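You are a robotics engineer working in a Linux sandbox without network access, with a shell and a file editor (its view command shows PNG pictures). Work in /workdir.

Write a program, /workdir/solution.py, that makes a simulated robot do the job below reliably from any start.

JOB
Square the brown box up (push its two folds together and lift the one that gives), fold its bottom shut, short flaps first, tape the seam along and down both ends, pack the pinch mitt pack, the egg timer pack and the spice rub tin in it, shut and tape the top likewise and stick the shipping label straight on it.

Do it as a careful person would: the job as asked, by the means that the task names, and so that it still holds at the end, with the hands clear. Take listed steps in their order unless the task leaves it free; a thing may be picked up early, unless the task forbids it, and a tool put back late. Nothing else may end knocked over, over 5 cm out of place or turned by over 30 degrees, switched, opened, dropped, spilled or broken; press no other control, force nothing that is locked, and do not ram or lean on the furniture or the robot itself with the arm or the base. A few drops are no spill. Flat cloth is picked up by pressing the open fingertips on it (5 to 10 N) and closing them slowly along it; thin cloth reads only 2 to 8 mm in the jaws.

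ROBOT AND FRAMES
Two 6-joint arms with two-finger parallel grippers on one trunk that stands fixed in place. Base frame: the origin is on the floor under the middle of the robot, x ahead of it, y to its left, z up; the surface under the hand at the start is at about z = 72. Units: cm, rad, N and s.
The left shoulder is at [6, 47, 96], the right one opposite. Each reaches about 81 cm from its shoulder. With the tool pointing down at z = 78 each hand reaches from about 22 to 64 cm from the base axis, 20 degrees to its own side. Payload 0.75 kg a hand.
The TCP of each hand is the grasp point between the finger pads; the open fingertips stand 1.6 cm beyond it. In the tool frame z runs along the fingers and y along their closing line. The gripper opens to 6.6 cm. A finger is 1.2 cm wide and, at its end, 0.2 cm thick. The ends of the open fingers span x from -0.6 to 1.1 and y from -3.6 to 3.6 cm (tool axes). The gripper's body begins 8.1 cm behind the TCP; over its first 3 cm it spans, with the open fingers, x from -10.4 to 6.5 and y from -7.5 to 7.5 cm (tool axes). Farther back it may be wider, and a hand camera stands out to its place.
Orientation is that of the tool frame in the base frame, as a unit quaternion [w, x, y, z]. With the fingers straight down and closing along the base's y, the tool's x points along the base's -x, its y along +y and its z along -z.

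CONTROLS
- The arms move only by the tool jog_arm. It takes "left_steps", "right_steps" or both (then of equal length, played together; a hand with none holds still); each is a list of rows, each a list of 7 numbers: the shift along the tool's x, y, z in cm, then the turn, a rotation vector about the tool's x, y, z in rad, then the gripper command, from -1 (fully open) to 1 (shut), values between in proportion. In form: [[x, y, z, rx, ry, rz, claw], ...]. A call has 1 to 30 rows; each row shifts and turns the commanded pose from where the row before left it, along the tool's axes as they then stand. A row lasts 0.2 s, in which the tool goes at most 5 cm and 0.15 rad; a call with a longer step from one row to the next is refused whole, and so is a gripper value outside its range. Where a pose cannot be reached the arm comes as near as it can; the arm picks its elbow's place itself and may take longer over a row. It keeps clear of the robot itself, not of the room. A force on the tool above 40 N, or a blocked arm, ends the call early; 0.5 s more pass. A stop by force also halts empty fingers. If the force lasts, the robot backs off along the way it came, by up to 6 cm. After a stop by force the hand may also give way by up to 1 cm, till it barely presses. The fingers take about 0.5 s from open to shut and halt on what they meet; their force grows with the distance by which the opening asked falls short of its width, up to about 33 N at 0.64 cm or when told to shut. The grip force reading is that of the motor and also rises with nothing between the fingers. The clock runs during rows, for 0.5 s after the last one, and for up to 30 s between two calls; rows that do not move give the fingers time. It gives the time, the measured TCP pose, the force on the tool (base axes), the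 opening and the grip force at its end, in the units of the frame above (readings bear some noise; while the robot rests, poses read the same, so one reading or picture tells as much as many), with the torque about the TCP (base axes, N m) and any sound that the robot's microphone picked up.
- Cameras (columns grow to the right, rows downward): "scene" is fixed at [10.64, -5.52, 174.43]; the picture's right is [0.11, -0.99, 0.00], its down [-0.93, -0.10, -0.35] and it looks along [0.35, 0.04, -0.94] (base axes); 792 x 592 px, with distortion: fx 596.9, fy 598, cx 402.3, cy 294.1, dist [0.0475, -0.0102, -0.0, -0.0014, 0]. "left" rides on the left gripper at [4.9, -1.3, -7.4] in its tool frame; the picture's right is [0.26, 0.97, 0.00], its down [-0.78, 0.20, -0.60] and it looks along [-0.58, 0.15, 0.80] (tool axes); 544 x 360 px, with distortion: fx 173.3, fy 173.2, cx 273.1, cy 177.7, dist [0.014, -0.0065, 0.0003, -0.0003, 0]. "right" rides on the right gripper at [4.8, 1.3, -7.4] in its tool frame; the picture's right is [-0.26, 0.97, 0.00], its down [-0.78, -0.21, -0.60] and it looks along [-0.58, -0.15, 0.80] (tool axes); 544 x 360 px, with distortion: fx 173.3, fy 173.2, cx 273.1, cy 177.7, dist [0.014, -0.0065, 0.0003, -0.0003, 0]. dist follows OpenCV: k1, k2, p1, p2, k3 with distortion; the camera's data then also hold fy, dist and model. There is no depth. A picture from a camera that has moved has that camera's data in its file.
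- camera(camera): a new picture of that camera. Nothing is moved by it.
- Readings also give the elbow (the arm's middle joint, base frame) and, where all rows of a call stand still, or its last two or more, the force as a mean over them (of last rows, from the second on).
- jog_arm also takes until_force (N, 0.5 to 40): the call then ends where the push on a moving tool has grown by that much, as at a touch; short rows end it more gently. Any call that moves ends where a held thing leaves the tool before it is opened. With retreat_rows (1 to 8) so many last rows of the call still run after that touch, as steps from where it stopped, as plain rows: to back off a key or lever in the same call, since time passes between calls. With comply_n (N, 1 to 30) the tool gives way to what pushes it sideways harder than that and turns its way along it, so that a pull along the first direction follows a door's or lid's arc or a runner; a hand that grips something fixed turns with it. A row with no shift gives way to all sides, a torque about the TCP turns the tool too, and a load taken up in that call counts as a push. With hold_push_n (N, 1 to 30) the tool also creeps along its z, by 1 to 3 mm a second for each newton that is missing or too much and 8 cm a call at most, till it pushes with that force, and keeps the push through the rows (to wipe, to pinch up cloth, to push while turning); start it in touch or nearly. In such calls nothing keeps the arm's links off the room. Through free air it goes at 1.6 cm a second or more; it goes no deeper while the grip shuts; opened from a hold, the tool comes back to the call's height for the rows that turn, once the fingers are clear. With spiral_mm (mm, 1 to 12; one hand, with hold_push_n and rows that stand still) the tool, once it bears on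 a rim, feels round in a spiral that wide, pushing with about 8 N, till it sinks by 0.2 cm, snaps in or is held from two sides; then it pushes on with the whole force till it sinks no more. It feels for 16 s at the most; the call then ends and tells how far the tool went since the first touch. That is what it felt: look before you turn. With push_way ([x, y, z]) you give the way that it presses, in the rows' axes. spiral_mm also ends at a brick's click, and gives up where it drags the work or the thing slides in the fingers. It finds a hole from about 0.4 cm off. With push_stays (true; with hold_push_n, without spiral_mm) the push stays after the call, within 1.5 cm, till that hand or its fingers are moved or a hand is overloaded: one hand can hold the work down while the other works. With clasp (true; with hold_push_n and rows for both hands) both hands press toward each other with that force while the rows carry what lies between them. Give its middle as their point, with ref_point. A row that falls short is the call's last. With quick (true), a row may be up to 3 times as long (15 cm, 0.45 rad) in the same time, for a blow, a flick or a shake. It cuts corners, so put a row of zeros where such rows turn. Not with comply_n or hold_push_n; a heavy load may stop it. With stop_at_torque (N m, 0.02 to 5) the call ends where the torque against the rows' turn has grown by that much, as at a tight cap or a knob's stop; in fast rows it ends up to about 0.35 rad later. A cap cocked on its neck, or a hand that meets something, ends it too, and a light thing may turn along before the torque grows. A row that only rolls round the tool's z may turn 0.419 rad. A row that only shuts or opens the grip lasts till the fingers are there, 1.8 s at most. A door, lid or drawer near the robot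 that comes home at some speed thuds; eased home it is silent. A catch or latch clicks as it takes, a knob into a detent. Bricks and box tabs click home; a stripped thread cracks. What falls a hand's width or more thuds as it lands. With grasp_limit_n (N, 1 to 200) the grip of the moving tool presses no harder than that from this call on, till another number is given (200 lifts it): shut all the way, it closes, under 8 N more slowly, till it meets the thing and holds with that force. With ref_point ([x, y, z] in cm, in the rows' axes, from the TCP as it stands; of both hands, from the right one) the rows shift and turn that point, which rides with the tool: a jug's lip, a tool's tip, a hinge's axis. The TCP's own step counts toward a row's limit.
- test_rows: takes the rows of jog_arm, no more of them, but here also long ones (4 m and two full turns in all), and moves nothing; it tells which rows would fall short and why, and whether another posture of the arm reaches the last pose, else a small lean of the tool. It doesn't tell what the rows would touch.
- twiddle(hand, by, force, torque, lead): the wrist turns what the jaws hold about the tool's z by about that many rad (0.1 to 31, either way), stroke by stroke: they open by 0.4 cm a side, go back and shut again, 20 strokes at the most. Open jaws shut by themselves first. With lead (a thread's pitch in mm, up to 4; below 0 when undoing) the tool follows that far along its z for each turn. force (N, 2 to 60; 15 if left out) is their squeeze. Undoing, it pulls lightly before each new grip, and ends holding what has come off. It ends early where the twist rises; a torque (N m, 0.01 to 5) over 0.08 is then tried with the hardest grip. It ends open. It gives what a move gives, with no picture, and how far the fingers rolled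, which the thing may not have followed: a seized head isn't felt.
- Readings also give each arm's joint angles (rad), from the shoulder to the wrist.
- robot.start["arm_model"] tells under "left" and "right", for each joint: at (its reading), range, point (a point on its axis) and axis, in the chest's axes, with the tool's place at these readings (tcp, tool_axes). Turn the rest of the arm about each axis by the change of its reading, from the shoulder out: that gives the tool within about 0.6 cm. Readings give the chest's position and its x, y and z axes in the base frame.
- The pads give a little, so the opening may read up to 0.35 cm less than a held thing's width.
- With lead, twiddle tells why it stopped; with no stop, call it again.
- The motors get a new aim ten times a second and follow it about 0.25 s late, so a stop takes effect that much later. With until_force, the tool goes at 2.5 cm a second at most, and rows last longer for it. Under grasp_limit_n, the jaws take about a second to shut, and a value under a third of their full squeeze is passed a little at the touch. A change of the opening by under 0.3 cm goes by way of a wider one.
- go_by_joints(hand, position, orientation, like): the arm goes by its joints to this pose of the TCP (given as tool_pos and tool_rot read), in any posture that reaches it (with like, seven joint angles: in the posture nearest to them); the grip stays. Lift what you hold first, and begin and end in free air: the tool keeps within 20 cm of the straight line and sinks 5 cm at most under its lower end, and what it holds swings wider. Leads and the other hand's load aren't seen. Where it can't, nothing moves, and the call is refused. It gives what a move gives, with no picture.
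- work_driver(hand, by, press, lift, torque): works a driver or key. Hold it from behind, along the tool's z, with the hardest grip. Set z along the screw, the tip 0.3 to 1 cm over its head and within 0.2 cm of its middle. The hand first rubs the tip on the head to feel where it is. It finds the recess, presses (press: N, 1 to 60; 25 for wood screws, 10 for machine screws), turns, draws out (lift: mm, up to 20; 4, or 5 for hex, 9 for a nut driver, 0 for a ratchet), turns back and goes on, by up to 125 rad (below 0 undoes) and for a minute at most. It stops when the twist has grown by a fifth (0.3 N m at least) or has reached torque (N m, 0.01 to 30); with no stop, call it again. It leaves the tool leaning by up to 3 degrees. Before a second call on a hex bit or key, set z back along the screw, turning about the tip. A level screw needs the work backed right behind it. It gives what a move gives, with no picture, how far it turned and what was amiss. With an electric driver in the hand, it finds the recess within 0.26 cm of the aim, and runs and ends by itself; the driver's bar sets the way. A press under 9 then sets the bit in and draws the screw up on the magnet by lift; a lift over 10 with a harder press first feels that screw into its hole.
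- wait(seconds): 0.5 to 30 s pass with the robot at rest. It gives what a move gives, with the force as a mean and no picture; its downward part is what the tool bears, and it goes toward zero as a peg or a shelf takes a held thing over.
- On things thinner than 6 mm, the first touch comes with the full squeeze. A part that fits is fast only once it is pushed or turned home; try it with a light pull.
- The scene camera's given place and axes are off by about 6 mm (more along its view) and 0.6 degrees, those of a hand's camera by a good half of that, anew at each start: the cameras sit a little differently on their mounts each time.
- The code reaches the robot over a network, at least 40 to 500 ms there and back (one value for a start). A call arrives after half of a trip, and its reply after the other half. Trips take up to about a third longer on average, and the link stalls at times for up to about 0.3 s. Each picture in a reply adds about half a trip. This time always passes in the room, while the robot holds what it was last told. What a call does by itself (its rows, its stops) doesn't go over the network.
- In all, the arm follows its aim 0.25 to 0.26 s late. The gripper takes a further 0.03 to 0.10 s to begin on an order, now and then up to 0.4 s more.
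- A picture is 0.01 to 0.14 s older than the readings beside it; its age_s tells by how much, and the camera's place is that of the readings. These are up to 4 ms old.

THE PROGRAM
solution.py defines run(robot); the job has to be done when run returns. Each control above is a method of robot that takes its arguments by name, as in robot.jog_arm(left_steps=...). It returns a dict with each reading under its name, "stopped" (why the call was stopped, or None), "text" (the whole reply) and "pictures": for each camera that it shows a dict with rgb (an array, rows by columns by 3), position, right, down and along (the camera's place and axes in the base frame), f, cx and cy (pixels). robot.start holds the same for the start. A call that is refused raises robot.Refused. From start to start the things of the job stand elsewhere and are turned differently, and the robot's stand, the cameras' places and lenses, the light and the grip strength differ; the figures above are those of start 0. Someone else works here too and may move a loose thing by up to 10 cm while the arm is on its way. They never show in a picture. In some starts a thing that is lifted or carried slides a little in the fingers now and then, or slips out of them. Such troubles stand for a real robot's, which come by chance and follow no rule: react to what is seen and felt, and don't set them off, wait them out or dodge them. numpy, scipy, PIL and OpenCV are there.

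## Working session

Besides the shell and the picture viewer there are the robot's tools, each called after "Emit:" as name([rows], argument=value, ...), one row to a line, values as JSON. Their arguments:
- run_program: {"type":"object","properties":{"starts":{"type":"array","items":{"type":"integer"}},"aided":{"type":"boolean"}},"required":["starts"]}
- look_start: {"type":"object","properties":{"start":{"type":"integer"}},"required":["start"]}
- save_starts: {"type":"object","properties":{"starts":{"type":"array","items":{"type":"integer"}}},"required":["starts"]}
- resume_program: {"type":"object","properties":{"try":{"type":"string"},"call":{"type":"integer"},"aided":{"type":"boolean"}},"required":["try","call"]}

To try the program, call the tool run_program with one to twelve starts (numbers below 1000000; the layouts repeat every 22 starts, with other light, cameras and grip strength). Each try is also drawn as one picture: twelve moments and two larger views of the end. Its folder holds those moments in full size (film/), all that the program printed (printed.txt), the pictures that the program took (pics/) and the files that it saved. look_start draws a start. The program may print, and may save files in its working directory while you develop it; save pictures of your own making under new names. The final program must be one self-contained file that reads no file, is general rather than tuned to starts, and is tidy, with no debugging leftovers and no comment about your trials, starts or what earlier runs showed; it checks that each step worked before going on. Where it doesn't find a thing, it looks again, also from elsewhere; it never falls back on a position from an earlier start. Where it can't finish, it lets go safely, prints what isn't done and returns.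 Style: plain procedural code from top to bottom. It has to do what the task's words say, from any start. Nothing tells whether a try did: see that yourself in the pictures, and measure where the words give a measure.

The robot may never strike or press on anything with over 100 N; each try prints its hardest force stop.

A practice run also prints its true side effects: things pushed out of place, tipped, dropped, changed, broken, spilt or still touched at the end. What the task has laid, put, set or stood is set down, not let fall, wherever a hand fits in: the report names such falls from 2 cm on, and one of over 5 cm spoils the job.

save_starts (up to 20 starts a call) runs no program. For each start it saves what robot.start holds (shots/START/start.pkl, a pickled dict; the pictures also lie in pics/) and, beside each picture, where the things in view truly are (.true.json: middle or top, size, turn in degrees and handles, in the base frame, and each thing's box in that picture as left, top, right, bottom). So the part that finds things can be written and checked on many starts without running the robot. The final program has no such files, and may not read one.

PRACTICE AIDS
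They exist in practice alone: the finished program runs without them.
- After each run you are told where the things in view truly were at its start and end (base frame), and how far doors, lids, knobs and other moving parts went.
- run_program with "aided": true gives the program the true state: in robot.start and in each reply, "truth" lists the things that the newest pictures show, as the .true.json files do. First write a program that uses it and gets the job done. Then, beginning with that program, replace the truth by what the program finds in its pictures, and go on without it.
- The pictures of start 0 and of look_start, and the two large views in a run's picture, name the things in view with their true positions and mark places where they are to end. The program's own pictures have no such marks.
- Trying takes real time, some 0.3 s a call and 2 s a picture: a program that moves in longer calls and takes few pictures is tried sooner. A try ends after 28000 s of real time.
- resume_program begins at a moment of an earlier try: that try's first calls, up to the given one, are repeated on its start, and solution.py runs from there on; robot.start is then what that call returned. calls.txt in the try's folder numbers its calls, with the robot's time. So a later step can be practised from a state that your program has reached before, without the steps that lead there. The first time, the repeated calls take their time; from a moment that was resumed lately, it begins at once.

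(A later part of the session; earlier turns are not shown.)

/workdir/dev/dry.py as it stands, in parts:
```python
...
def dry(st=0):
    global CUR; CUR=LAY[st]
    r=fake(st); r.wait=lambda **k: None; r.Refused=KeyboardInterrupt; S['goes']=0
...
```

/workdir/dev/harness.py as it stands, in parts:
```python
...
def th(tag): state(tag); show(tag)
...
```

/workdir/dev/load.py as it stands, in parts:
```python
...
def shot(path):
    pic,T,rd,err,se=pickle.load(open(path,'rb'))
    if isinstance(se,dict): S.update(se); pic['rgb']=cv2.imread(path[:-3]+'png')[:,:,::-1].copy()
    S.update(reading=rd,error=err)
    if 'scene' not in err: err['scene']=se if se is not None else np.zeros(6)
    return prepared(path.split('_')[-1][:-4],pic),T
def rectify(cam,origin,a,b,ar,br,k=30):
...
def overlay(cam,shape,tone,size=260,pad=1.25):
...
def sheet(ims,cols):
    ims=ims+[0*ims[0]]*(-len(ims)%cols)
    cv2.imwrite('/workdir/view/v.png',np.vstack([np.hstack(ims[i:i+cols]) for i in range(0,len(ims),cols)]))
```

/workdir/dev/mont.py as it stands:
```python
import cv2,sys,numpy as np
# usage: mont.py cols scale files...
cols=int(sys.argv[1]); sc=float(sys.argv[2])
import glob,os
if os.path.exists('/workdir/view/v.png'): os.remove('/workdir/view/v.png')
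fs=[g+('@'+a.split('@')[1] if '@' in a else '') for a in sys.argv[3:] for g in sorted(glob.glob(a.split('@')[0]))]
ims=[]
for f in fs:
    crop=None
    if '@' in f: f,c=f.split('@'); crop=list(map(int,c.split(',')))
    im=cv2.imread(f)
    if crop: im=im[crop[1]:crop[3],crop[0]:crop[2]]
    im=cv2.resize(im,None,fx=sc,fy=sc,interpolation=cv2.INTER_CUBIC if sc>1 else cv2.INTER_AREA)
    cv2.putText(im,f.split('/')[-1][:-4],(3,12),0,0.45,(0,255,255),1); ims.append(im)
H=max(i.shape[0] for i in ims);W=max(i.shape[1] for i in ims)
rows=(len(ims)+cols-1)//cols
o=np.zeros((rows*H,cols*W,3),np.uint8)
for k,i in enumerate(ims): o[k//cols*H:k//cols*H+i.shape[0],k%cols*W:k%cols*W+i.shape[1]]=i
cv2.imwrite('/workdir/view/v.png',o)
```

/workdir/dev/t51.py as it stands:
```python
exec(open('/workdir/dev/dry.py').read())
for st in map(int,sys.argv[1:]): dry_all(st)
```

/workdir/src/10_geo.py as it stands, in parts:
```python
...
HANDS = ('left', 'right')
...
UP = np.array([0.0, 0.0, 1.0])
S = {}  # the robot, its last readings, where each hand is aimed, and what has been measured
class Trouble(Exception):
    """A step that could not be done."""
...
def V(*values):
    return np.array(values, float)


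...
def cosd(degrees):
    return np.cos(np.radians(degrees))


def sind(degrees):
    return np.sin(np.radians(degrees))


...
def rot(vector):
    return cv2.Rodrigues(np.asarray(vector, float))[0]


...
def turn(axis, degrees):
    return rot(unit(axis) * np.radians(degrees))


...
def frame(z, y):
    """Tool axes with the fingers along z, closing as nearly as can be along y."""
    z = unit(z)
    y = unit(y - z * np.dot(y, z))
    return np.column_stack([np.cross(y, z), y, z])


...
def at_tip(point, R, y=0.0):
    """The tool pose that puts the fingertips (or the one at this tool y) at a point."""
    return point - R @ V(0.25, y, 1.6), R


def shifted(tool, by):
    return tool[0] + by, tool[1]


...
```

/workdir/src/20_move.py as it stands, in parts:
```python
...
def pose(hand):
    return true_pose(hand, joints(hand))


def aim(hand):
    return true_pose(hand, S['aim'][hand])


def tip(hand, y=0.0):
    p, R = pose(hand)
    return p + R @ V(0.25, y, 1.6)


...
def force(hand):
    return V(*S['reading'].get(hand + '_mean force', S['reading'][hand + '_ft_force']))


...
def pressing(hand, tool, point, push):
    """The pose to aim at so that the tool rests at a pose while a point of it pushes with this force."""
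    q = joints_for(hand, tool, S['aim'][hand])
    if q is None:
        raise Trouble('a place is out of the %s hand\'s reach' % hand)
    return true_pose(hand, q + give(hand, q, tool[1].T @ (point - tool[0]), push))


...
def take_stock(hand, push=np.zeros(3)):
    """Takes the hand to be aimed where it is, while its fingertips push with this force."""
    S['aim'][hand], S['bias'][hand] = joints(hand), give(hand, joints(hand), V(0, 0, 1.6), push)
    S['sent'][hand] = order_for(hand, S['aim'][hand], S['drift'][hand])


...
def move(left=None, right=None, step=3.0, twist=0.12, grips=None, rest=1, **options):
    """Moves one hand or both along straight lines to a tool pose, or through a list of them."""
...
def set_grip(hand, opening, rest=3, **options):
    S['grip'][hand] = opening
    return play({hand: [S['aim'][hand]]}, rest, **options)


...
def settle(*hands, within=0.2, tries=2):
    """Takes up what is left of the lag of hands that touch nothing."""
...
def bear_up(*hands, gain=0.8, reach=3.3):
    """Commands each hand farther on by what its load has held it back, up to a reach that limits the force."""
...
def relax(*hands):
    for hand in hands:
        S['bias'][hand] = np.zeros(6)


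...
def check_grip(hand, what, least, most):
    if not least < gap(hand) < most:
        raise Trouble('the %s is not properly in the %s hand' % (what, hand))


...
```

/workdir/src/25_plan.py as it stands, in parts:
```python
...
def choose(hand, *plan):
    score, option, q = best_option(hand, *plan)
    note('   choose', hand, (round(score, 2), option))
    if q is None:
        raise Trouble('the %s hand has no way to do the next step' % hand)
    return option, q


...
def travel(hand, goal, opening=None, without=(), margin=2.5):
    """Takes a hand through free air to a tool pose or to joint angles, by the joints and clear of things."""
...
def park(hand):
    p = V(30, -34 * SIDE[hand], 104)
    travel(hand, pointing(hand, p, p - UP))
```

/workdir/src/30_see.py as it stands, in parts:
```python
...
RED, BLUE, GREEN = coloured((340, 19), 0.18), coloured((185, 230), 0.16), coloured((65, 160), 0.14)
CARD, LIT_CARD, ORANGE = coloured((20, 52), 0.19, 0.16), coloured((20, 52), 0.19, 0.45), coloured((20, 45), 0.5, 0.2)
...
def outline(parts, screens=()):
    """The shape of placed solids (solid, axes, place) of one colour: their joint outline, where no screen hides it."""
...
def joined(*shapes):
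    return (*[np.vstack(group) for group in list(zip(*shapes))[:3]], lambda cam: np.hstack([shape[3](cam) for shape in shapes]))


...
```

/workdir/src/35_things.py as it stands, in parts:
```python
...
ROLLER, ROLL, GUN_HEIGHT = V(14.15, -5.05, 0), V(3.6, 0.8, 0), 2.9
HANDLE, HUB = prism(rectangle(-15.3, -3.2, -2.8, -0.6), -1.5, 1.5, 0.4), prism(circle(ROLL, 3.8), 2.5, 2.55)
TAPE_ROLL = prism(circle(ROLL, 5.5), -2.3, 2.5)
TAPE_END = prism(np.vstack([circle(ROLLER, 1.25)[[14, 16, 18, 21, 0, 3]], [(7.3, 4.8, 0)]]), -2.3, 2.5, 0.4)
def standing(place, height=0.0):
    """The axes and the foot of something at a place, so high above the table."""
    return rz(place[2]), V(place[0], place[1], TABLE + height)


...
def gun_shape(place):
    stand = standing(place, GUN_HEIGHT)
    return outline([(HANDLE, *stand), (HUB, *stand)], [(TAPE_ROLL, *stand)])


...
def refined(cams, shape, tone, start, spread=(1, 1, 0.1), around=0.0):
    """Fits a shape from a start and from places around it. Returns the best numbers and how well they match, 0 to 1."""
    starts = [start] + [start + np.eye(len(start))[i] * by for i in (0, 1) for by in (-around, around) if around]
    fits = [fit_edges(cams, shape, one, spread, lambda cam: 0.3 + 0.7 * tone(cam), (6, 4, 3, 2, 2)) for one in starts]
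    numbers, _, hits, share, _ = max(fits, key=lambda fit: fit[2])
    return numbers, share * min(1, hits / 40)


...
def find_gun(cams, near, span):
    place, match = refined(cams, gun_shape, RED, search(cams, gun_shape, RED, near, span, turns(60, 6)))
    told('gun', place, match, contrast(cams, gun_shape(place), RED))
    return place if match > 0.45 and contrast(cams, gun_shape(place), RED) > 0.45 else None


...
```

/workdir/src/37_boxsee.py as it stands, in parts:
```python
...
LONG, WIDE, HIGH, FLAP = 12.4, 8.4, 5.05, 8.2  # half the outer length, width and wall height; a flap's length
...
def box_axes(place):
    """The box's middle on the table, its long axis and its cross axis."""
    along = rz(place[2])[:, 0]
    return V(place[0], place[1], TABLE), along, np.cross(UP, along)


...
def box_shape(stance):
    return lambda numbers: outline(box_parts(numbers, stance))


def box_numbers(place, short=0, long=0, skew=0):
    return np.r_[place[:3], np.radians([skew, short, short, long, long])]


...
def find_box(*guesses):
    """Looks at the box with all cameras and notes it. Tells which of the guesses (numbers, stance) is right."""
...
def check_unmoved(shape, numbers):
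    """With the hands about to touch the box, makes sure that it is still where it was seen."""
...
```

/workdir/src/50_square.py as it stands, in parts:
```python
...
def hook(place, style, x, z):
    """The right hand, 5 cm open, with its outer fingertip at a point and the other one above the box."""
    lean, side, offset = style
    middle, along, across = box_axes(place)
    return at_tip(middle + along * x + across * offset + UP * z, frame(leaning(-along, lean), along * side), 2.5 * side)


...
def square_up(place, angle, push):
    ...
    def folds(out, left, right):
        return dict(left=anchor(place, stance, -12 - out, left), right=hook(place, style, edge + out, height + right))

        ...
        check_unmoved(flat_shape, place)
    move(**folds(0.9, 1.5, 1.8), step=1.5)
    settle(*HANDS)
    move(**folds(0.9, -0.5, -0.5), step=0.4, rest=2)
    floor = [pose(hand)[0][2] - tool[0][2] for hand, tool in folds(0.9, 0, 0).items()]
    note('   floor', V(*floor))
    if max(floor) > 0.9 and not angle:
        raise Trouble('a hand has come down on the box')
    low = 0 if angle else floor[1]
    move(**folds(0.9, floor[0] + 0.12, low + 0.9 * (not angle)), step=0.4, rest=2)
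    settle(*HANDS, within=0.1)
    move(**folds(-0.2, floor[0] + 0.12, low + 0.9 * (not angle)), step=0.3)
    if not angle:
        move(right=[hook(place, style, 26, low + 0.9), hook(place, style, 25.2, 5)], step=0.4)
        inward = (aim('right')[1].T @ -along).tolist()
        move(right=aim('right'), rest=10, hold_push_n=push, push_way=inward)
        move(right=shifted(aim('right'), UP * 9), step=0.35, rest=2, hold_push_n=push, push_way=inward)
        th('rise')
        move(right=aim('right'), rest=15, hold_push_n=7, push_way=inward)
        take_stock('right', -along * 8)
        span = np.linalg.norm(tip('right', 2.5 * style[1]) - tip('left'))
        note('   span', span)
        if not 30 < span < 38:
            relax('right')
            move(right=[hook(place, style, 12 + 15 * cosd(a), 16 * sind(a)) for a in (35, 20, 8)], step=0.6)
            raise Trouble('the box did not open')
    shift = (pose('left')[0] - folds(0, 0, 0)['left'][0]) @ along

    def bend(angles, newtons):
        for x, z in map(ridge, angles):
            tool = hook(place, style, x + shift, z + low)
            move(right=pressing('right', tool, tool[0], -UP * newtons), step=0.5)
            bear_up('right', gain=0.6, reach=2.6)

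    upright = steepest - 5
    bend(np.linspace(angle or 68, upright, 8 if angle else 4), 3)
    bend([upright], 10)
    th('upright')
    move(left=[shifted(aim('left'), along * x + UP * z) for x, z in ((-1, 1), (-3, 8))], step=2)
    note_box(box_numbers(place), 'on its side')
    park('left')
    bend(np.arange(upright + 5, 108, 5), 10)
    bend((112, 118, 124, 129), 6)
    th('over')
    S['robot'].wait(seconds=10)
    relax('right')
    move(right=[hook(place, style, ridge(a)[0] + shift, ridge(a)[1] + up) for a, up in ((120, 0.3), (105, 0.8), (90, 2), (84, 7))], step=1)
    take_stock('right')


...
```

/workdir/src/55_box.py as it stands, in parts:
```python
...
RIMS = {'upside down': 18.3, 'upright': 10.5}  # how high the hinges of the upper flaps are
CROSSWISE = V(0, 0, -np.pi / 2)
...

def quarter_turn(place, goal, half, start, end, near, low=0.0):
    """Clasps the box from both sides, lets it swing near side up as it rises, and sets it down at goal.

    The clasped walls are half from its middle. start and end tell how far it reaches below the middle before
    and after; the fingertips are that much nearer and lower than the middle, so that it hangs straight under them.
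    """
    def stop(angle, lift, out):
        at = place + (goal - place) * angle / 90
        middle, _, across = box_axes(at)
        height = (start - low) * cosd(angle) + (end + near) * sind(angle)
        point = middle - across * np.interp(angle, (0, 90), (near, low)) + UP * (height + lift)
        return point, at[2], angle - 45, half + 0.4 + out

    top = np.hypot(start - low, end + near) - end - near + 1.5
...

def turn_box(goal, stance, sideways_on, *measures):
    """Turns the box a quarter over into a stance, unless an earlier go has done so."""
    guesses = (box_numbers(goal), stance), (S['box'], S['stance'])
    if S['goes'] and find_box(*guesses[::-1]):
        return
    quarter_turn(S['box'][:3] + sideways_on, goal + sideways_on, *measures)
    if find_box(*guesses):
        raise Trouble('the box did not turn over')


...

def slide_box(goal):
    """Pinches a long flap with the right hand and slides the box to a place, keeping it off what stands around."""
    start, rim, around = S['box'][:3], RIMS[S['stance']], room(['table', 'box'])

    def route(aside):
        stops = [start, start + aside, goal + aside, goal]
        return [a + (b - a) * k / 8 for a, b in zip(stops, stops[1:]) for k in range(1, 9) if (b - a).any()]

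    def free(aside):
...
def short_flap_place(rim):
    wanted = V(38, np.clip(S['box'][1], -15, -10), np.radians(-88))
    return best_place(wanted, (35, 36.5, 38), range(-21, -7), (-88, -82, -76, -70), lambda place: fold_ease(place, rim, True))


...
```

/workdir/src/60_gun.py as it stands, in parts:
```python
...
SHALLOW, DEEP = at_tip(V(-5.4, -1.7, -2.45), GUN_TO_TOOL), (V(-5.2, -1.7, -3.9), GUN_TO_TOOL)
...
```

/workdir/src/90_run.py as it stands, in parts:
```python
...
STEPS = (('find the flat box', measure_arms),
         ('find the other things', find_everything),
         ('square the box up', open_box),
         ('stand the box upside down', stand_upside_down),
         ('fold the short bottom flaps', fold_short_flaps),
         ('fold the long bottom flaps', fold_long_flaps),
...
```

View /workdir/view/v.png

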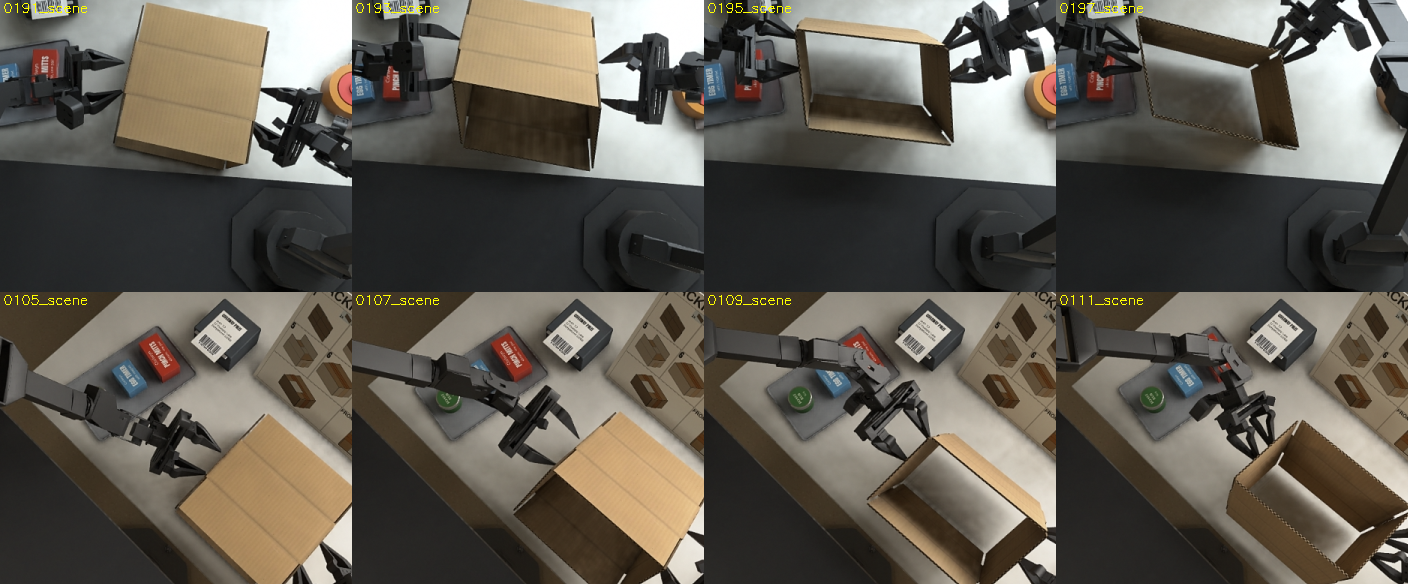

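```bash
cd /workdir && cat runs/*/log.txt | grep -oE "\b(bbf|btf|fbf|ftf|lbf|ltf|rbf|rtf):-[0-9]+" | sort | uniq -c | sort -t: -k2 -n | head -8; cat dev/dry.py dev/dryall
```

```text
      1 ftf:-8
      1 bbf:-6
      1 bbf:-4
      1 btf:-3
      2 ftf:-3
      1 bbf:-2
      4 ftf:-2
     19 fbf:-2
exec(open('/workdir/dev/load.py').read())
import traceback
exec(open('/workdir/src/50_square.py').read().replace('if not 30 < span < 38','if False'))
LAY=pickle.load(open('/workdir/dev/layouts.pkl','rb')); SC=[]; H={'n':0}
def show(*a,**k): pass
state=th=checkpoint=check_unmoved=check_grip=look=show
def note(*a,**k):
    if a and a[0]=='   choose': SC.append('%s%.1f'%(a[1][0],a[2][0]))
    if a and a[0]=='   place': SC.append('P%.1f(%g,%g,%g)'%(a[1],*a[2],a[3]))
    if a and a[0]=='   berth': SC.append('B%.1f>%.1f(%g,%g,%.0f)'%(a[4],a[3],*a[1][:2],a[2]))
    if a and a[0]=='   relay': SC.append('R%.1f'%a[2][0])
def play(paths,rest=1,**o):
    for h,p in paths.items(): S['aim'][h]=nearest_posture(h,*forward(h,p[-1]),p[-1])
def run_joints(h,path): S['aim'][h]=path[-1]
def joints(h): return S['aim'][h] if h in S['aim'] else np.delete(S['reading'][h+'_joint angles'],2)
def find_flat(c,near,*a): return near if 'box' in S else V(*CUR['flat'])
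def find_gun(c,near,*a): return V(*CUR['gun'])
def find_label(c,near,*a): return V(*CUR['label'])
def find_tray(c,near,*a): return V(*CUR['tray'])
def find_leaflet(c,near,*a): return V(*CUR['leaflet'])
def find_thing(c,near,span,name): return S.get(name,V(*CUR[name]))
def fit_box(cams,numbers,stance,most): return 0.9,numbers,stance
def camera_against_flat(c,p): return dict(name=CAM[0])
CAM=['scene']
def look(n): CAM[0]=n
def refined(c,sh,t,start,*a): return start,1
H['truth']={}
def calibrate(v,p): return p
def dry(st=0):
    global CUR; CUR=LAY[st]
    r=fake(st); r.wait=lambda **k: None; r.Refused=KeyboardInterrupt; S['goes']=0
def dry_all(st,first=0,last=99):
    dry(st); out=[]; t=time.time()
    for i,(what,step) in enumerate(STEPS[:last+1]):
        del SC[:]
        try: step()
        except Trouble as e:
            tb=traceback.extract_tb(sys.exc_info()[2]); out.append('%d:%s !! %s @ %s'%(i,' '.join(SC),e,[(f.name,f.lineno) for f in tb[1:-1]])); break
        low=[s for s in SC if s[0] not in 'lr' or float(s[1:])<0.55]
        if low: out.append('%d:%s'%(i,' '.join(low)))
    print(st,'%.0fs'%(time.time()-t),' | '.join(out),flush=True)
#!/bin/bash
cd /workdir; export OMP_NUM_THREADS=1 OPENBLAS_NUM_THREADS=1
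timeout 550 python3 dev/t51.py 0 1 2 3 4 5 6 7 8 9 10 > /tmp/a.txt 2>&1 &  timeout 550 python3 dev/t51.py 11 12 13 14 15 16 17 18 19 20 21 > /tmp/b.txt 2>&1; wait; cat /tmp/a.txt /tmp/b.txt | sed -E 's/ \| [0-9]+:P(1\.[0-9]|0\.[89])\([^)]*\)//g; s/ \| 1[0-2]:R0\.[5-9]//g' | cut -c1-250
```

```bash
cd /workdir && grep -h "^slid" runs/0[6-8]*/log.txt | awk '{print $NF}' | tr '\n' ' '; python3 - <<'E'
p='src/55_box.py'; s=open(p).read()
a=s.index("def turn_box("); b=s.index("def slide_box(")
s=s[:a]+'''def tip_up(place, goal):
    """Pinches the upper near flap of the lying box, tips the box up over its far edge, and stands it at goal."""
    ends = [np.r_[(box_axes(at)[0] + box_axes(at)[2] * far)[:2], at[2]] for at, far in ((place, HIGH + FLAP), (goal, -WIDE))]

    def pinch(style, angle, share=1, lift=0):
        pitch, swing, side = style
        R, edge = standing(ends[0] + (ends[1] - ends[0]) * share, lift)
        point = edge + R @ turn((1, 0, 0), -angle) @ V(0, 2 - 2 * (HIGH + FLAP), 2 * WIDE - 0.2)
        return at_tip(point, R @ turn((1, 0, 0), -max(angle, pitch)) @ frame(V(-sind(swing), cosd(swing), 0), UP * side))

    def way(style):
        stops = ((0, 0, 0), (8, 0, 0), (16, 0, 0), (24, 0.05, 1), (32, 0.25, 2.5), (42, 0.55, 2.5), (52, 0.85, 2.5), (60, 1, 2),
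                 (64,), (72,), (81,), (90,))
        tools = [pinch(style, *stop) for stop in stops]
        return [shifted(tools[0], -tools[0][1][:, 2] * 5), *tools, shifted(tools[-1], -tools[-1][1][:, 2] * 6)]

    styles = [(pitch, swing, side) for pitch in (15, 22, 30) for swing in (30, 15, 38, 0) for side in (1, -1)]
    style, q = choose('right', way, styles, ['box'], 4.0)
    tools = way(style)
    park('left')
    travel('right', q, 4.0)
    check_unmoved(box_shape(S['stance']), S['box'])
    settle('right')
    move(right=tools[1], step=1)
    set_grip('right', 0)
    th('pinched')
    move(right=tools[2:5], step=1, twist=0.08)
    th('tip 24')
    move(right=tools[5:9], step=1.2, twist=0.08)
    th('tip 60')
    move(right=tools[9:-1], step=0.8, twist=0.08)
    th('tip 90')
    set_grip('right', 4.0)
    move(right=tools[-1], step=1.5)


def turn_box(goal, stance, action):
    """Turns the box a quarter over into a stance, unless an earlier go has done so."""
    before, after = (S['box'], S['stance']), (box_numbers(goal), stance)
    if S['goes'] and find_box(before, after):
        return
    action(S['box'][:3], goal)
    if find_box(after, before):
        raise Trouble('the box did not turn over')


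def stand_upside_down():
    turn_box(short_flap_place(RIMS['upside down']), 'upside down', tip_up)


def stand_on_end():
    turn_box(V(40, max(S['box'][1], -16.5), 0), 'on its end', lambda *places: quarter_turn(*places, HIGH + FLAP + 0.1, LONG, 8, 1.35))


def stand_upright():
    turn_box(V(37, max(S['box'][1], -17), 0), 'upright', lambda *places: quarter_turn(*places, LONG, HIGH + 0.4, 3.5))


'''+s[b:]
s=s.replace("def quarter_turn(place, goal, half, start, end, near, low=0.0):","def quarter_turn(place, goal, start, end, near, low=0.0):")
s=s.replace('''    """Clasps the box from both sides, lets it swing near side up as it rises, and sets it down at goal.

    The clasped walls are half from its middle. start and end tell how far it reaches below the middle before
    and after; the fingertips are that much nearer and lower than the middle, so that it hangs straight under them.
    """''','''    """Clasps the box by its long walls, lets it swing near end up as it rises, and sets it down at goal.

    start and end tell how far it reaches below its middle before and after; the fingertips are so much
    nearer and lower than the middle, so that it hangs straight under them.
    """''')
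s=s.replace("        at = place + (goal - place) * angle / 90\n        middle, _, across = box_axes(at)\n        height","        at = place + (goal - place) * angle / 90 + CROSSWISE\n        middle, _, across = box_axes(at)\n        height")
s=s.replace("half + 0.4 + out","WIDE + 0.4 + out")
open(p,'w').write(s)

p='src/50_square.py'; s=open(p).read()
a=s.index("    low = 0 if angle else floor[1]"); b=s.index("    shift = (pose('left')")
s=s[:a]+'''    low = 0 if angle else floor[1]
    under = -0.4 if angle else 0.9
    move(**folds(0.9, floor[0] + 0.12, low + under), step=0.4, rest=2)
    settle(*HANDS, within=0.1)
    move(**folds(-0.2, floor[0] + 0.12, low + under), step=0.3)
    if angle < 60:
        move(right=[hook(place, style, edge - 2, height + low + under)] + [hook(place, style, 25.2, 5)] * (not angle), step=0.4)
        inward = (aim('right')[1].T @ -along).tolist()
        move(right=aim('right'), rest=10, hold_push_n=9 if angle else push, push_way=inward)
        move(right=shifted(aim('right'), UP * (14 - max(height, 5))), step=0.35, rest=2, hold_push_n=9 if angle else push, push_way=inward)
        th('rise')
        move(right=aim('right'), rest=15, hold_push_n=7, push_way=inward)
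        take_stock('right', -along * 8)
        span = np.linalg.norm(tip('right', 2.5 * style[1]) - tip('left'))
        note('   span', span)
        if not 29 < span < 38:
            relax('right')
            move(right=[hook(place, style, 12 + 15 * cosd(a), 16 * sind(a)) for a in (35, 20, 8) if a > angle] or aim('right'), step=0.6)
            raise Trouble('the box did not open')
'''+s[b:]
s=s.replace('''    def bend(angles, newtons):
        for x, z in map(ridge, angles):
            tool = hook(place, style, x + shift, z + low)
            move(right=pressing('right', tool, tool[0], -UP * newtons), step=0.5)
            bear_up('right', gain=0.6, reach=2.6)

    upright = steepest - 5
    bend(np.linspace(angle or 68, upright, 8 if angle else 4), 3)
    bend([upright], 10)''','''    def bend(angles, newtons):
        """Follows the right fold while pressing on it, which keeps the box from sliding."""
        nonlocal low
        for x, z in map(ridge, angles):
            for _ in range(3):
                tool = hook(place, style, x + shift, z + low)
                if not move(right=pressing('right', tool, tool[0], -UP * newtons), step=0.5, until_force=30):
                    break
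                low += 0.3
            note('     bend', round(low, 2), pose('right')[0] - tool[0], force('right').round())
            bear_up('right', gain=0.6, reach=2.6)

    upright = steepest - 5
    bend(np.linspace(max(angle, 68), upright, 4), 3)
    bend([upright], 8)''')
s=s.replace("bend(np.arange(upright + 5, 108, 5), 10)","bend(np.arange(upright + 5, 108, 5), 9)")
open(p,'w').write(s)
E
cat dev/t51.py; cat > dev/t61.py <<'E'
exec(open('/workdir/dev/dry.py').read().replace("'if not 30 < span < 38'","'if not 29 < span < 38'"))
def note(*a,**k):
    if a and a[0]=='   choose' and ON[0]: SC.append('%s %s'%a[2])
ON=[0]
for st in map(int,sys.argv[1:]):
    dry(st); ON[0]=0
    for w,f in STEPS[:3]: f()
    b=S['box'][:3].copy(); ON[0]=1; del SC[:]
    try: STEPS[3][1]()
    except Trouble as e: SC.append(str(e))
    print(st,b,S['box'][:3],SC,flush=True)
E
sed -i 's/if not 30 < span < 38/if not 29 < span < 38/' dev/dry.py
export OMP_NUM_THREADS=1 OPENBLAS_NUM_THREADS=1; python3 dev/t61.py 0 1 2 3 4 5 6 7 8 9 10 > /tmp/a.txt 2>&1 & python3 dev/t61.py 11 12 13 14 15 16 17 18 19 20 21 > /tmp/b.txt 2>&1; wait; cat /tmp/a.txt /tmp/b.txt | cut -c1-200
```

```text
0.28 0.24 0.27 0.26 0.27 0.25 exec(open('/workdir/dev/dry.py').read())
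for st in map(int,sys.argv[1:]): dry_all(st)
0 [ 40.   -10.    -1.68] [ 38.   -11.    -1.54] ['0.98 (30, 30, -1)']
1 [ 39.4  -10.2   -1.33] [ 38.   -10.    -1.54] ['0.98 (30, 15, -1)']
2 [ 42.2  -13.    -1.64] [ 38.   -13.    -1.54] ['0.98 (30, 15, -1)']
3 [ 40.   -10.    -1.36] [ 38.   -10.    -1.54] ['0.98 (30, 15, -1)']
4 [36.   -9.   -1.57] [ 38.   -10.    -1.54] ['0.98 (30, 30, -1)']
5 [38.   -8.   -1.57] [ 38.   -10.    -1.54] ['0.98 (30, 30, -1)']
6 [41.3  -8.5  -1.57] [ 38.   -10.    -1.54] ['0.98 (30, 15, -1)']
7 [36.   -7.   -1.57] [ 38.   -10.    -1.54] ['0.98 (30, 30, -1)']
8 [43.7  -8.9  -1.52] [ 38.   -10.    -1.54] ['0.98 (22, 15, -1)']
9 [ 38.   -17.    -1.47] [ 38.   -15.    -1.54] ['0.98 (30, 15, -1)']
10 [ 38.   -14.    -1.47] [ 38.   -14.    -1.54] ['0.98 (30, 15, -1)']
11 [39.1  -9.1  -1.61] [ 38.   -10.    -1.54] ['0.98 (30, 30, -1)']
12 [44.   -8.   -1.47] [ 38.   -10.    -1.54] ['0.98 (22, 15, -1)']
13 [ 44.   -12.    -1.68] [ 38.   -12.    -1.54] ['0.98 (22, 15, -1)']
14 [ 40.   -18.    -1.36] [ 38.   -17.    -1.54] ['0.98 (30, 0, -1)']
15 [ 40.   -17.    -1.47] [ 38.   -15.    -1.54] ['0.98 (30, 15, -1)']
16 [ 37.9 -18.1  -1.5] [ 38.   -15.    -1.54] ['0.98 (30, 15, -1)']
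17 [ 36.   -15.    -1.57] [ 38.   -15.    -1.54] ['0.98 (30, 15, -1)']
18 [38.   -9.   -1.57] [ 38.   -10.    -1.54] ['0.98 (30, 30, -1)']
19 [ 41.3  -13.5   -1.57] [ 38.   -14.    -1.54] ['0.98 (30, 15, -1)']
20 [ 34.   -21.    -1.57] [ 35.   -20.    -1.43] ['0.98 (30, 15, -1)']
21 [ 38.   -18.    -1.57] [ 38.   -17.    -1.54] ['0.98 (30, 15, -1)']
```

```bash
cd /workdir && python3 - <<'E'
p='src/55_box.py'; s=open(p).read()
s=s.replace('''    set_grip('right', 0)
    th('pinched')
    move(right=tools[2:5], step=1, twist=0.08)
    th('tip 24')
    move(right=tools[5:9], step=1.2, twist=0.08)''','''    set_grip('right', 1.7)
    move(right=tools[2:4], step=1)
    set_grip('right', 0)
    th('pinched')
    check_grip('right', 'flap', 0.1, 1.5)
    move(right=tools[4:9], step=1.2, twist=0.08)''')
s=s.replace('''    set_grip('right', 0)
    move(right=way(side)[2:-1], step=1.0, twist=0.08)''','''    set_grip('right', 0)
    check_grip('right', 'flap', 0.1, 1.5)
    move(right=way(side)[2:-1], step=1.0, twist=0.08)''')
open(p,'w').write(s)
E
cat > dev/t62.py <<'E'
exec(open('/workdir/dev/load.py').read())
ims=[]
for f in ['080_start3/0227_right','080_start3/0230_right','080_start3/0604_right','081_start10/*right']:
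    if '*' in f: continue
    c,T=shot('/workdir/runs/'+f+'.pkl'); t=T['red tape gun']; tp=V(*t['centre'][:2],np.radians(t['yaw'])); print(t, c['position'])
    pl=find_gun([c],tp,3); print(pl-tp)
    G,at=standing(pl,GUN_HEIGHT)
    ims.append(overlay(c,joined(gun_shape(pl),outline([(TAPE_ROLL,G,at)])),RED,460,1.1))
sheet(ims,3)
E
python3 dev/t62.py
```

```text
{'name': 'red tape gun', 'centre': [42.4, -49.1, 74.9], 'size': [30.7, 12.5, 5.8], 'yaw': -6.0, 'tilt': 0, 'foot_top_z': [72.0, 77.8], 'handles': [[32.9, -49.8, 74.9]]} [ 26.81 -46.94 103.2 ]
[-0.06  0.45  0.01]
{'name': 'red tape gun', 'centre': [42.4, -49.1, 74.9], 'size': [30.7, 12.5, 5.8], 'yaw': -6.0, 'tilt': 0, 'foot_top_z': [72.0, 77.8], 'handles': [[32.9, -49.8, 74.9]]} [ 32.46 -48.18  88.46]
[0.83 0.34 0.01]
{'name': 'red tape gun', 'centre': [42.3, -49.6, 74.9], 'size': [30.7, 12.5, 5.8], 'yaw': -6.0, 'tilt': 0, 'foot_top_z': [72.0, 77.8], 'handles': [[32.8, -50.3, 74.9]]} [ 32.26 -48.76  88.53]
[0.86 0.26 0.  ]
```

View /workdir/view/v.png

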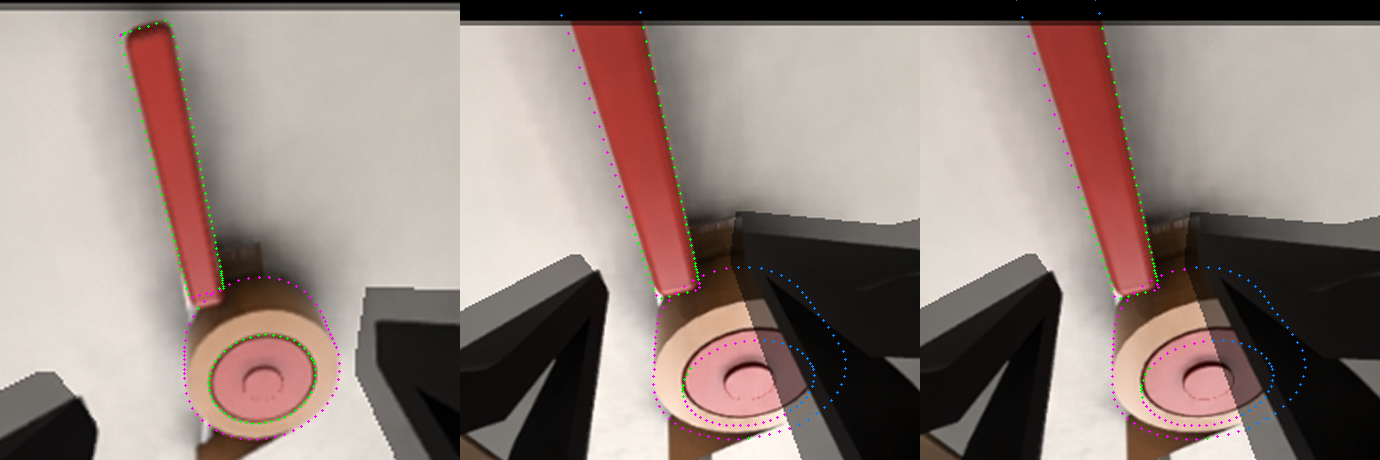

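```bash
cd /workdir && sed -i 's/prism(rectangle(-15.3, -3.2, -2.8, -0.6), -1.5, 1.5, 0.4)/prism(rectangle(-15.3, -2.3, -2.8, -0.6), -1.3, 1.35, 0.4)/' src/35_things.py && python3 dev/t62.py | grep -v name; cat > dev/t63.py <<'E'
exec(open('/workdir/dev/load.py').read())
ims=[]
for fs in [('0257','0259'),('0579','0583')]:
    cams=[]
    for f in fs: c,T=shot('/workdir/runs/080_start3/'+f+'_left.pkl'); cams.append(c)
    p,R=pose('right'); DEEP=S['gun grip']
    def placed(slip):
        G = R @ DEEP[1].T @ rot(slip[3:])
        return G, p - G @ (DEEP[0] - slip[[0, 2, 1]])
    def shape(slip):
        stand = placed(slip)
        return joined(outline([(TAPE_ROLL, *stand), (TAPE_END, *stand)]), outline([(HANDLE, *stand)], [(TAPE_ROLL, *stand)]))
    tone=lambda cam: np.maximum(ORANGE(cam), RED(cam))
    slip, match = refined(cams, shape, tone, np.zeros(6), (1, 1, 0.3, 0.02, 0.08, 0.02), 1.5)
    G,m=placed(slip); print(slip[:3],np.degrees(slip[3:]),match,(m-T['red tape gun']['centre'])@G)
    ims+=[overlay(c,shape(slip),tone,350,1.15) for c in cams]
sheet(ims,4)
E
python3 dev/t63.py; for s in 9 20; do sed -n '/=== 2/,/span/p' runs/081_start$s/log.txt | grep -E "saw|berth|unmoved" | cut -c1-100; done
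```

```text
[-0.08  0.44  0.01]
[0.08 0.44 0.01]
[0.05 0.37 0.  ]
[-0.1   0.14  0.35] [ 0.64  0.79 -1.17] 0.6421052631578947 [ 0.12  0.24 -0.4 ]
[ 1.05 -0.04 -0.16] [-0.02  0.86 -0.66] 0.22602739726027396 [ 1.44 -0.21  2.55]
   saw [51] flat [ 38.29 -17.2  -82.42]  ERR [-0.71 -0.2  -0.42] [513.     0.98] 
   berth [ 34.   -17.    -1.57] -90.0 0.35250027674282425 -0.15824301339414623
     unmoved 0.78 0.78 [0. 0. 0.]
   saw [70] flat [ 34.03 -17.38 -86.15]  ERR [-0.57 -0.08 -1.15] [487.     0.96] 
   berth [ 34.   -17.    -1.57] -90.0 0.3816756028886344 -0.15824301339414623
     unmoved 0.49 0.49 [0. 0. 0.]
   saw [90] flat [ 34.97 -16.73 -92.37]  ERR [-0.63 -0.13 -0.37] [464.     0.94] 
   berth [ 34.   -17.    -1.57] -90.0 0.3824042291124204 -0.15824301339414623
     unmoved 0.51 0.51 [0. 0. 0.]
   saw [110] flat [ 33.62 -17.29 -88.17]  ERR [-0.58 -0.09 -1.17] [476.     0.94] 
   berth [ 34.   -16.    -1.57] -90.0 0.2834735549254575 -0.15824301339414623
     unmoved 0.5 0.5 [0. 0. 0.]
   saw [130] flat [ 34.48 -15.87 -90.92]  ERR [-0.52 -0.17 -0.92] [466.     0.95] 
   berth [ 34.   -17.    -1.57] -90.0 0.3827144327058991 -0.05098316312280252
     unmoved 0.53 0.53 [0. 0. 0.]
   saw [56] flat [ 28.35 -30.87 -69.07]  ERR [ 0.05 -0.07 -1.07] [478.     0.88] 
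   berth [ 34.   -21.    -1.57] -90.0 0.7033670439086499 -0.7654664646927536
     unmoved 0.62 0.62 [0. 0. 0.]
   saw [78] flat [ 30.09 -29.66 -78.43]  ERR [ 0.09 -0.06 -0.43] [487.     0.93] 
   berth [ 34.   -21.    -1.57] -90.0 0.7288847453529476 -0.6080592807680354
     unmoved 0.66 0.63 [0.  1.2 0. ]
   saw [100] flat [ 31.18 -29.03 -83.72]  ERR [-0.02 -0.03 -0.72] [514.     0.96] 
   berth [ 34.   -21.    -1.57] -90.0 0.7411448371227508 -0.6006771279095595
     unmoved 0.71 0.71 [0. 0. 0.]
   saw [121] flat [ 32.03 -28.27 -87.68]  ERR [ 0.03 -0.07 -0.68] [534.     0.98] 
   berth [ 34.   -21.    -1.57] -90.0 0.7508222685212748 -0.5609969442427278
     unmoved 0.82 0.82 [0. 0. 0.]
   saw [140] flat [ 32.45 -27.95 -89.22]  ERR [ 0.05 -0.15 -0.22] [462.   1.] 
   berth [ 34.   -21.    -1.57] -90.0 0.7544418851640717 -0.5551295701719603
     unmoved 0.78 0.78 [0. 0. 0.]
```

View /workdir/view/v.png

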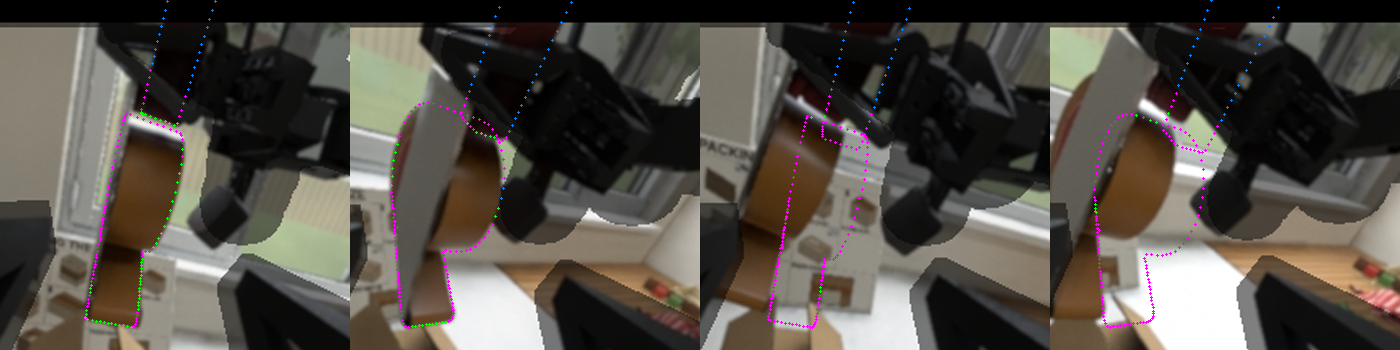

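```bash
cd /workdir && sed -n '/=== 2/,/span/p' runs/081_start20/log.txt | grep -E "choose|dragged" | cut -c1-120 | head -16; echo; for s in 10 13; do sed -n '/=== 2/,/span/p' runs/081_start$s/log.txt | grep -E "saw|berth|dragged" | cut -c1-120; done; R=runs/081_start20; ls $R/*.png | sed 's/.*\///' | sed -n '22,40p' | tr '\n' ' '; python3 dev/mont.py 3 0.8 $R/0083_scene.png@248,200,792,560 $R/0081_left.png $R/0082_right.png
```

```text
   choose left (np.float64(0.3), (9, 45, 0, 0))
   choose right (np.float64(1.0), (4, 45, 0, 0))
dragged [68] l tip [ 39.57 -13.43  72.56] lag [-0.4  -0.66  0.83] [-1. -0. -1.] F [  7. -15.  -6.] gap 0.0
dragged [68] r tip [ 38.78 -43.38  73.69] lag [ 0.54 -0.09  0.41] [ 0. -1. -0.] F [ 5. -1.  5.] gap 0.01
   choose left (np.float64(0.25), (4, 45, 0, 0))
   choose right (np.float64(1.0), (4, 45, 0, 0))
dragged [90] l tip [ 35.41 -14.39  72.59] lag [-1.12 -0.92  0.9 ] [-1. -0. -1.] F [  7. -17.  -7.] gap 0.0
dragged [90] r tip [ 38.13 -43.35  73.74] lag [ 0.47 -0.09  0.44] [-0. -1. -0.] F [-6. -3.  6.] gap 0.01
   choose left (np.float64(0.19), (0, 45, 0, -60))
   choose right (np.float64(0.95), (4, 45, 0, 0))
dragged [111] l tip [ 32.49 -14.41  72.43] lag [-0.77 -0.72  0.76] [-1. -0. -1.] F [  7. -15.  -7.] gap 0.01
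dragged [111] r tip [ 37.85 -43.23  73.77] lag [ 0.49 -0.04  0.45] [ 0. -1. -0.] F [-6. -2.  2.] gap 0.0
   choose left (np.float64(0.25), (-4, 45, -25, 0))
   choose right (np.float64(1.0), (9, 45, 0, 0))
dragged [132] l tip [ 30.43 -10.22  72.56] lag [-0.41 -0.33  0.67] [-0. -0. -0.] F [  5. -12. -10.] gap 0.02
dragged [132] r tip [ 43.21 -39.3   73.81] lag [0.57 0.04 0.56] [ 0. -2. -0.] F [-6. -3. 13.] gap 0.0

   saw [51] flat [ 31.34 -16.39 -65.16]  ERR False [506.     0.97] 
   berth [ 38.   -14.    -1.47] -84.0 0.9227160711983236 -4.56624128941625
dragged [61] l tip [41.24 -3.19 72.9 ] lag [-0.82 -0.95  0.65] [-1. -0. -1.] F [-11.  10.   8.] gap 0.0
dragged [61] r tip [ 39.99 -32.64  73.71] lag [ 0.23 -0.01  0.37] [ 0. -1. -0.] F [-6. -4.  9.] gap 0.01
   saw [69] flat [ 38.26 -14.   -84.17]  ERR False [486.     0.97] 
   saw [61] flat [  43.72  -11.29 -112.33]  ERR [-0.28  0.51 -0.33] [526.     0.91] 
   berth [ 44.   -11.    -1.68] -96.00000000000001 0.954287475605191 -0.333001346778245
dragged [73] l tip [40.05 -0.99 72.99] lag [ 0.6  -0.02  0.96] [-1. -0.  1.] F [  9. -10.  -2.] gap 0.0
dragged [73] r tip [ 42.27 -30.13  73.75] lag [0.2  0.26 0.47] [ 0. -1.  0.] F [-10.  -3.  14.] gap 0.01
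   saw [81] flat [ 43.59 -11.2  -94.85]  ERR [-0.51  0.4   0.15] [549.     0.97] 
0045_scene.png 0047_left.png 0048_scene.png 0050_left.png 0053_left.png 0055_right.png 0056_scene.png 0061_left.png 0062_right.png 0063_scene.png 0073_left.png 0077_right.png 0078_scene.png 0083_left.png 0084_right.png 0085_scene.png 0095_left.png 0099_right.png 0100_scene.png Traceback (most recent call last):
  File "/workdir/dev/mont.py", line 15, in <module>
    H=max(i.shape[0] for i in ims);W=max(i.shape[1] for i in ims)
ValueError: max() iterable argument is empty
```

```bash
cd /workdir && R=runs/081_start20; python3 dev/mont.py 3 0.85 $R/0078_scene.png@248,200,792,560 $R/0100_scene.png@248,200,792,560 $R/0121_scene.png@248,200,792,560 $R/0077_right.png $R/0084_right.png $R/0099_right.png
```

```text
(no output)
```

View /workdir/view/v.png

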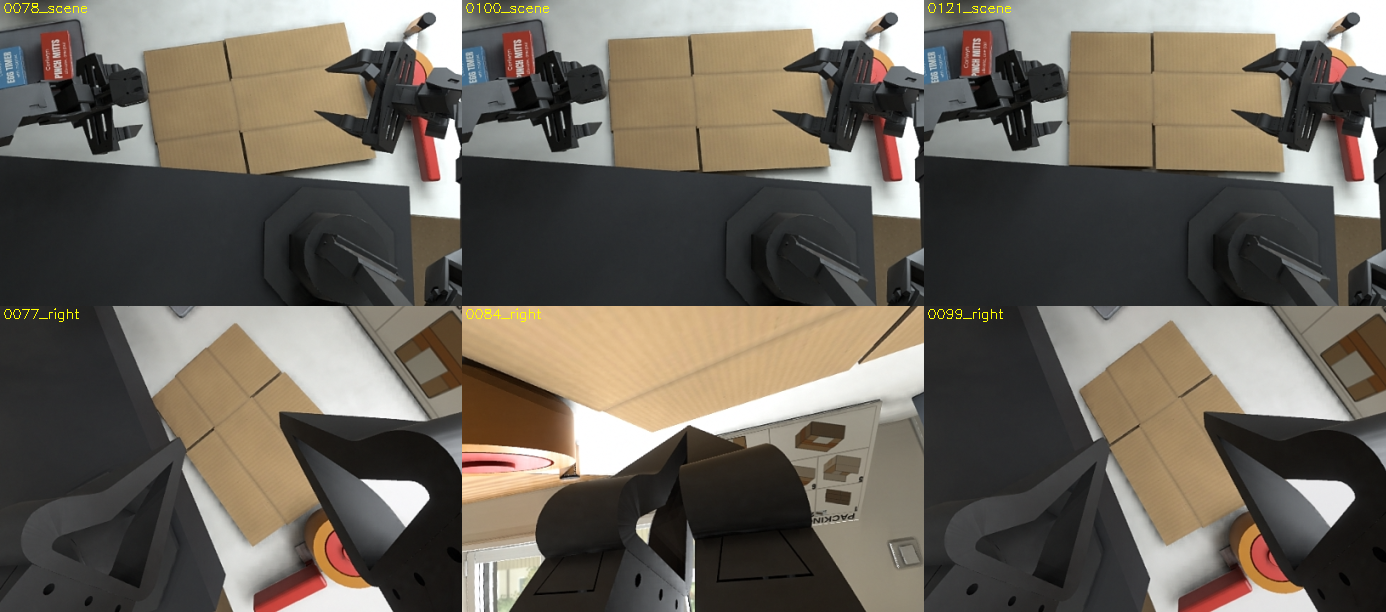

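```bash
cd /workdir && cat > dev/t64.py <<'E'
exec(open('/workdir/dev/load.py').read())
ims=[]
for f in ['0297_left','0299_right','0300_scene']:
    c,T=shot('/workdir/runs/080_start3/'+f+'.pkl'); b=S['box']; m,al,ac=box_axes(b)
    ims.append(rectify(c,m+UP*18.4,al,ac,(-14,14),(-9,9),16))
for f in ['0297_left','0299_right','0300_scene']:
    c,T=shot('/workdir/runs/080_start3/'+f+'.pkl'); ims.append(cv2.resize(c['rgb'][:,:,::-1],ims[0].shape[1::-1]))
sheet(ims,3)
E
python3 dev/t64.py
```

```text
(no output)
```

View /workdir/view/v.png

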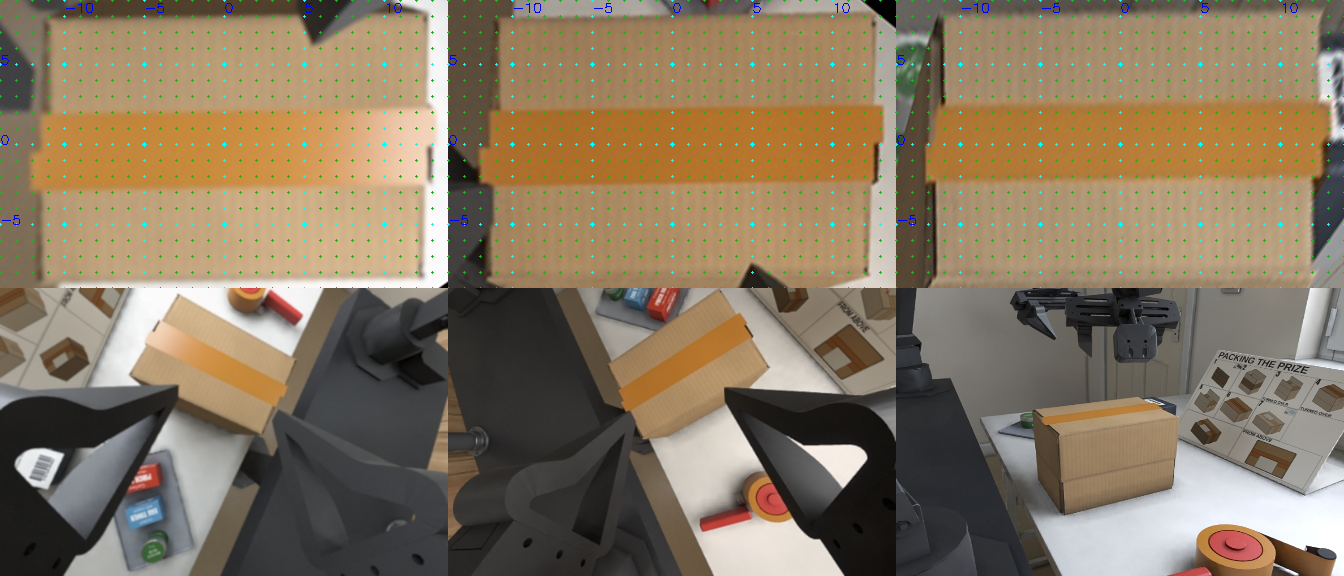

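```bash
cd /workdir && R=runs/080_start3; python3 dev/mont.py 3 0.85 $R/0300_scene.png@220,230,520,430 $R/0305_left.png $R/0306_right.png $R/0319_left.png $R/0321_right.png $R/0322_scene.png@130,100,674,460 $R/0341_left.png $R/0343_right.png $R/0344_scene.png@130,200,674,560; python3 -c "
import cv2
a=cv2.imread('/workdir/view/v.png'); z=cv2.resize(cv2.imread('/workdir/runs/080_start3/0300_scene.png')[300:420,230:410],(462,306),interpolation=cv2.INTER_CUBIC); a[:306,:462]=z; cv2.imwrite('/workdir/view/v.png',a)"
```

```text
(no output)
```

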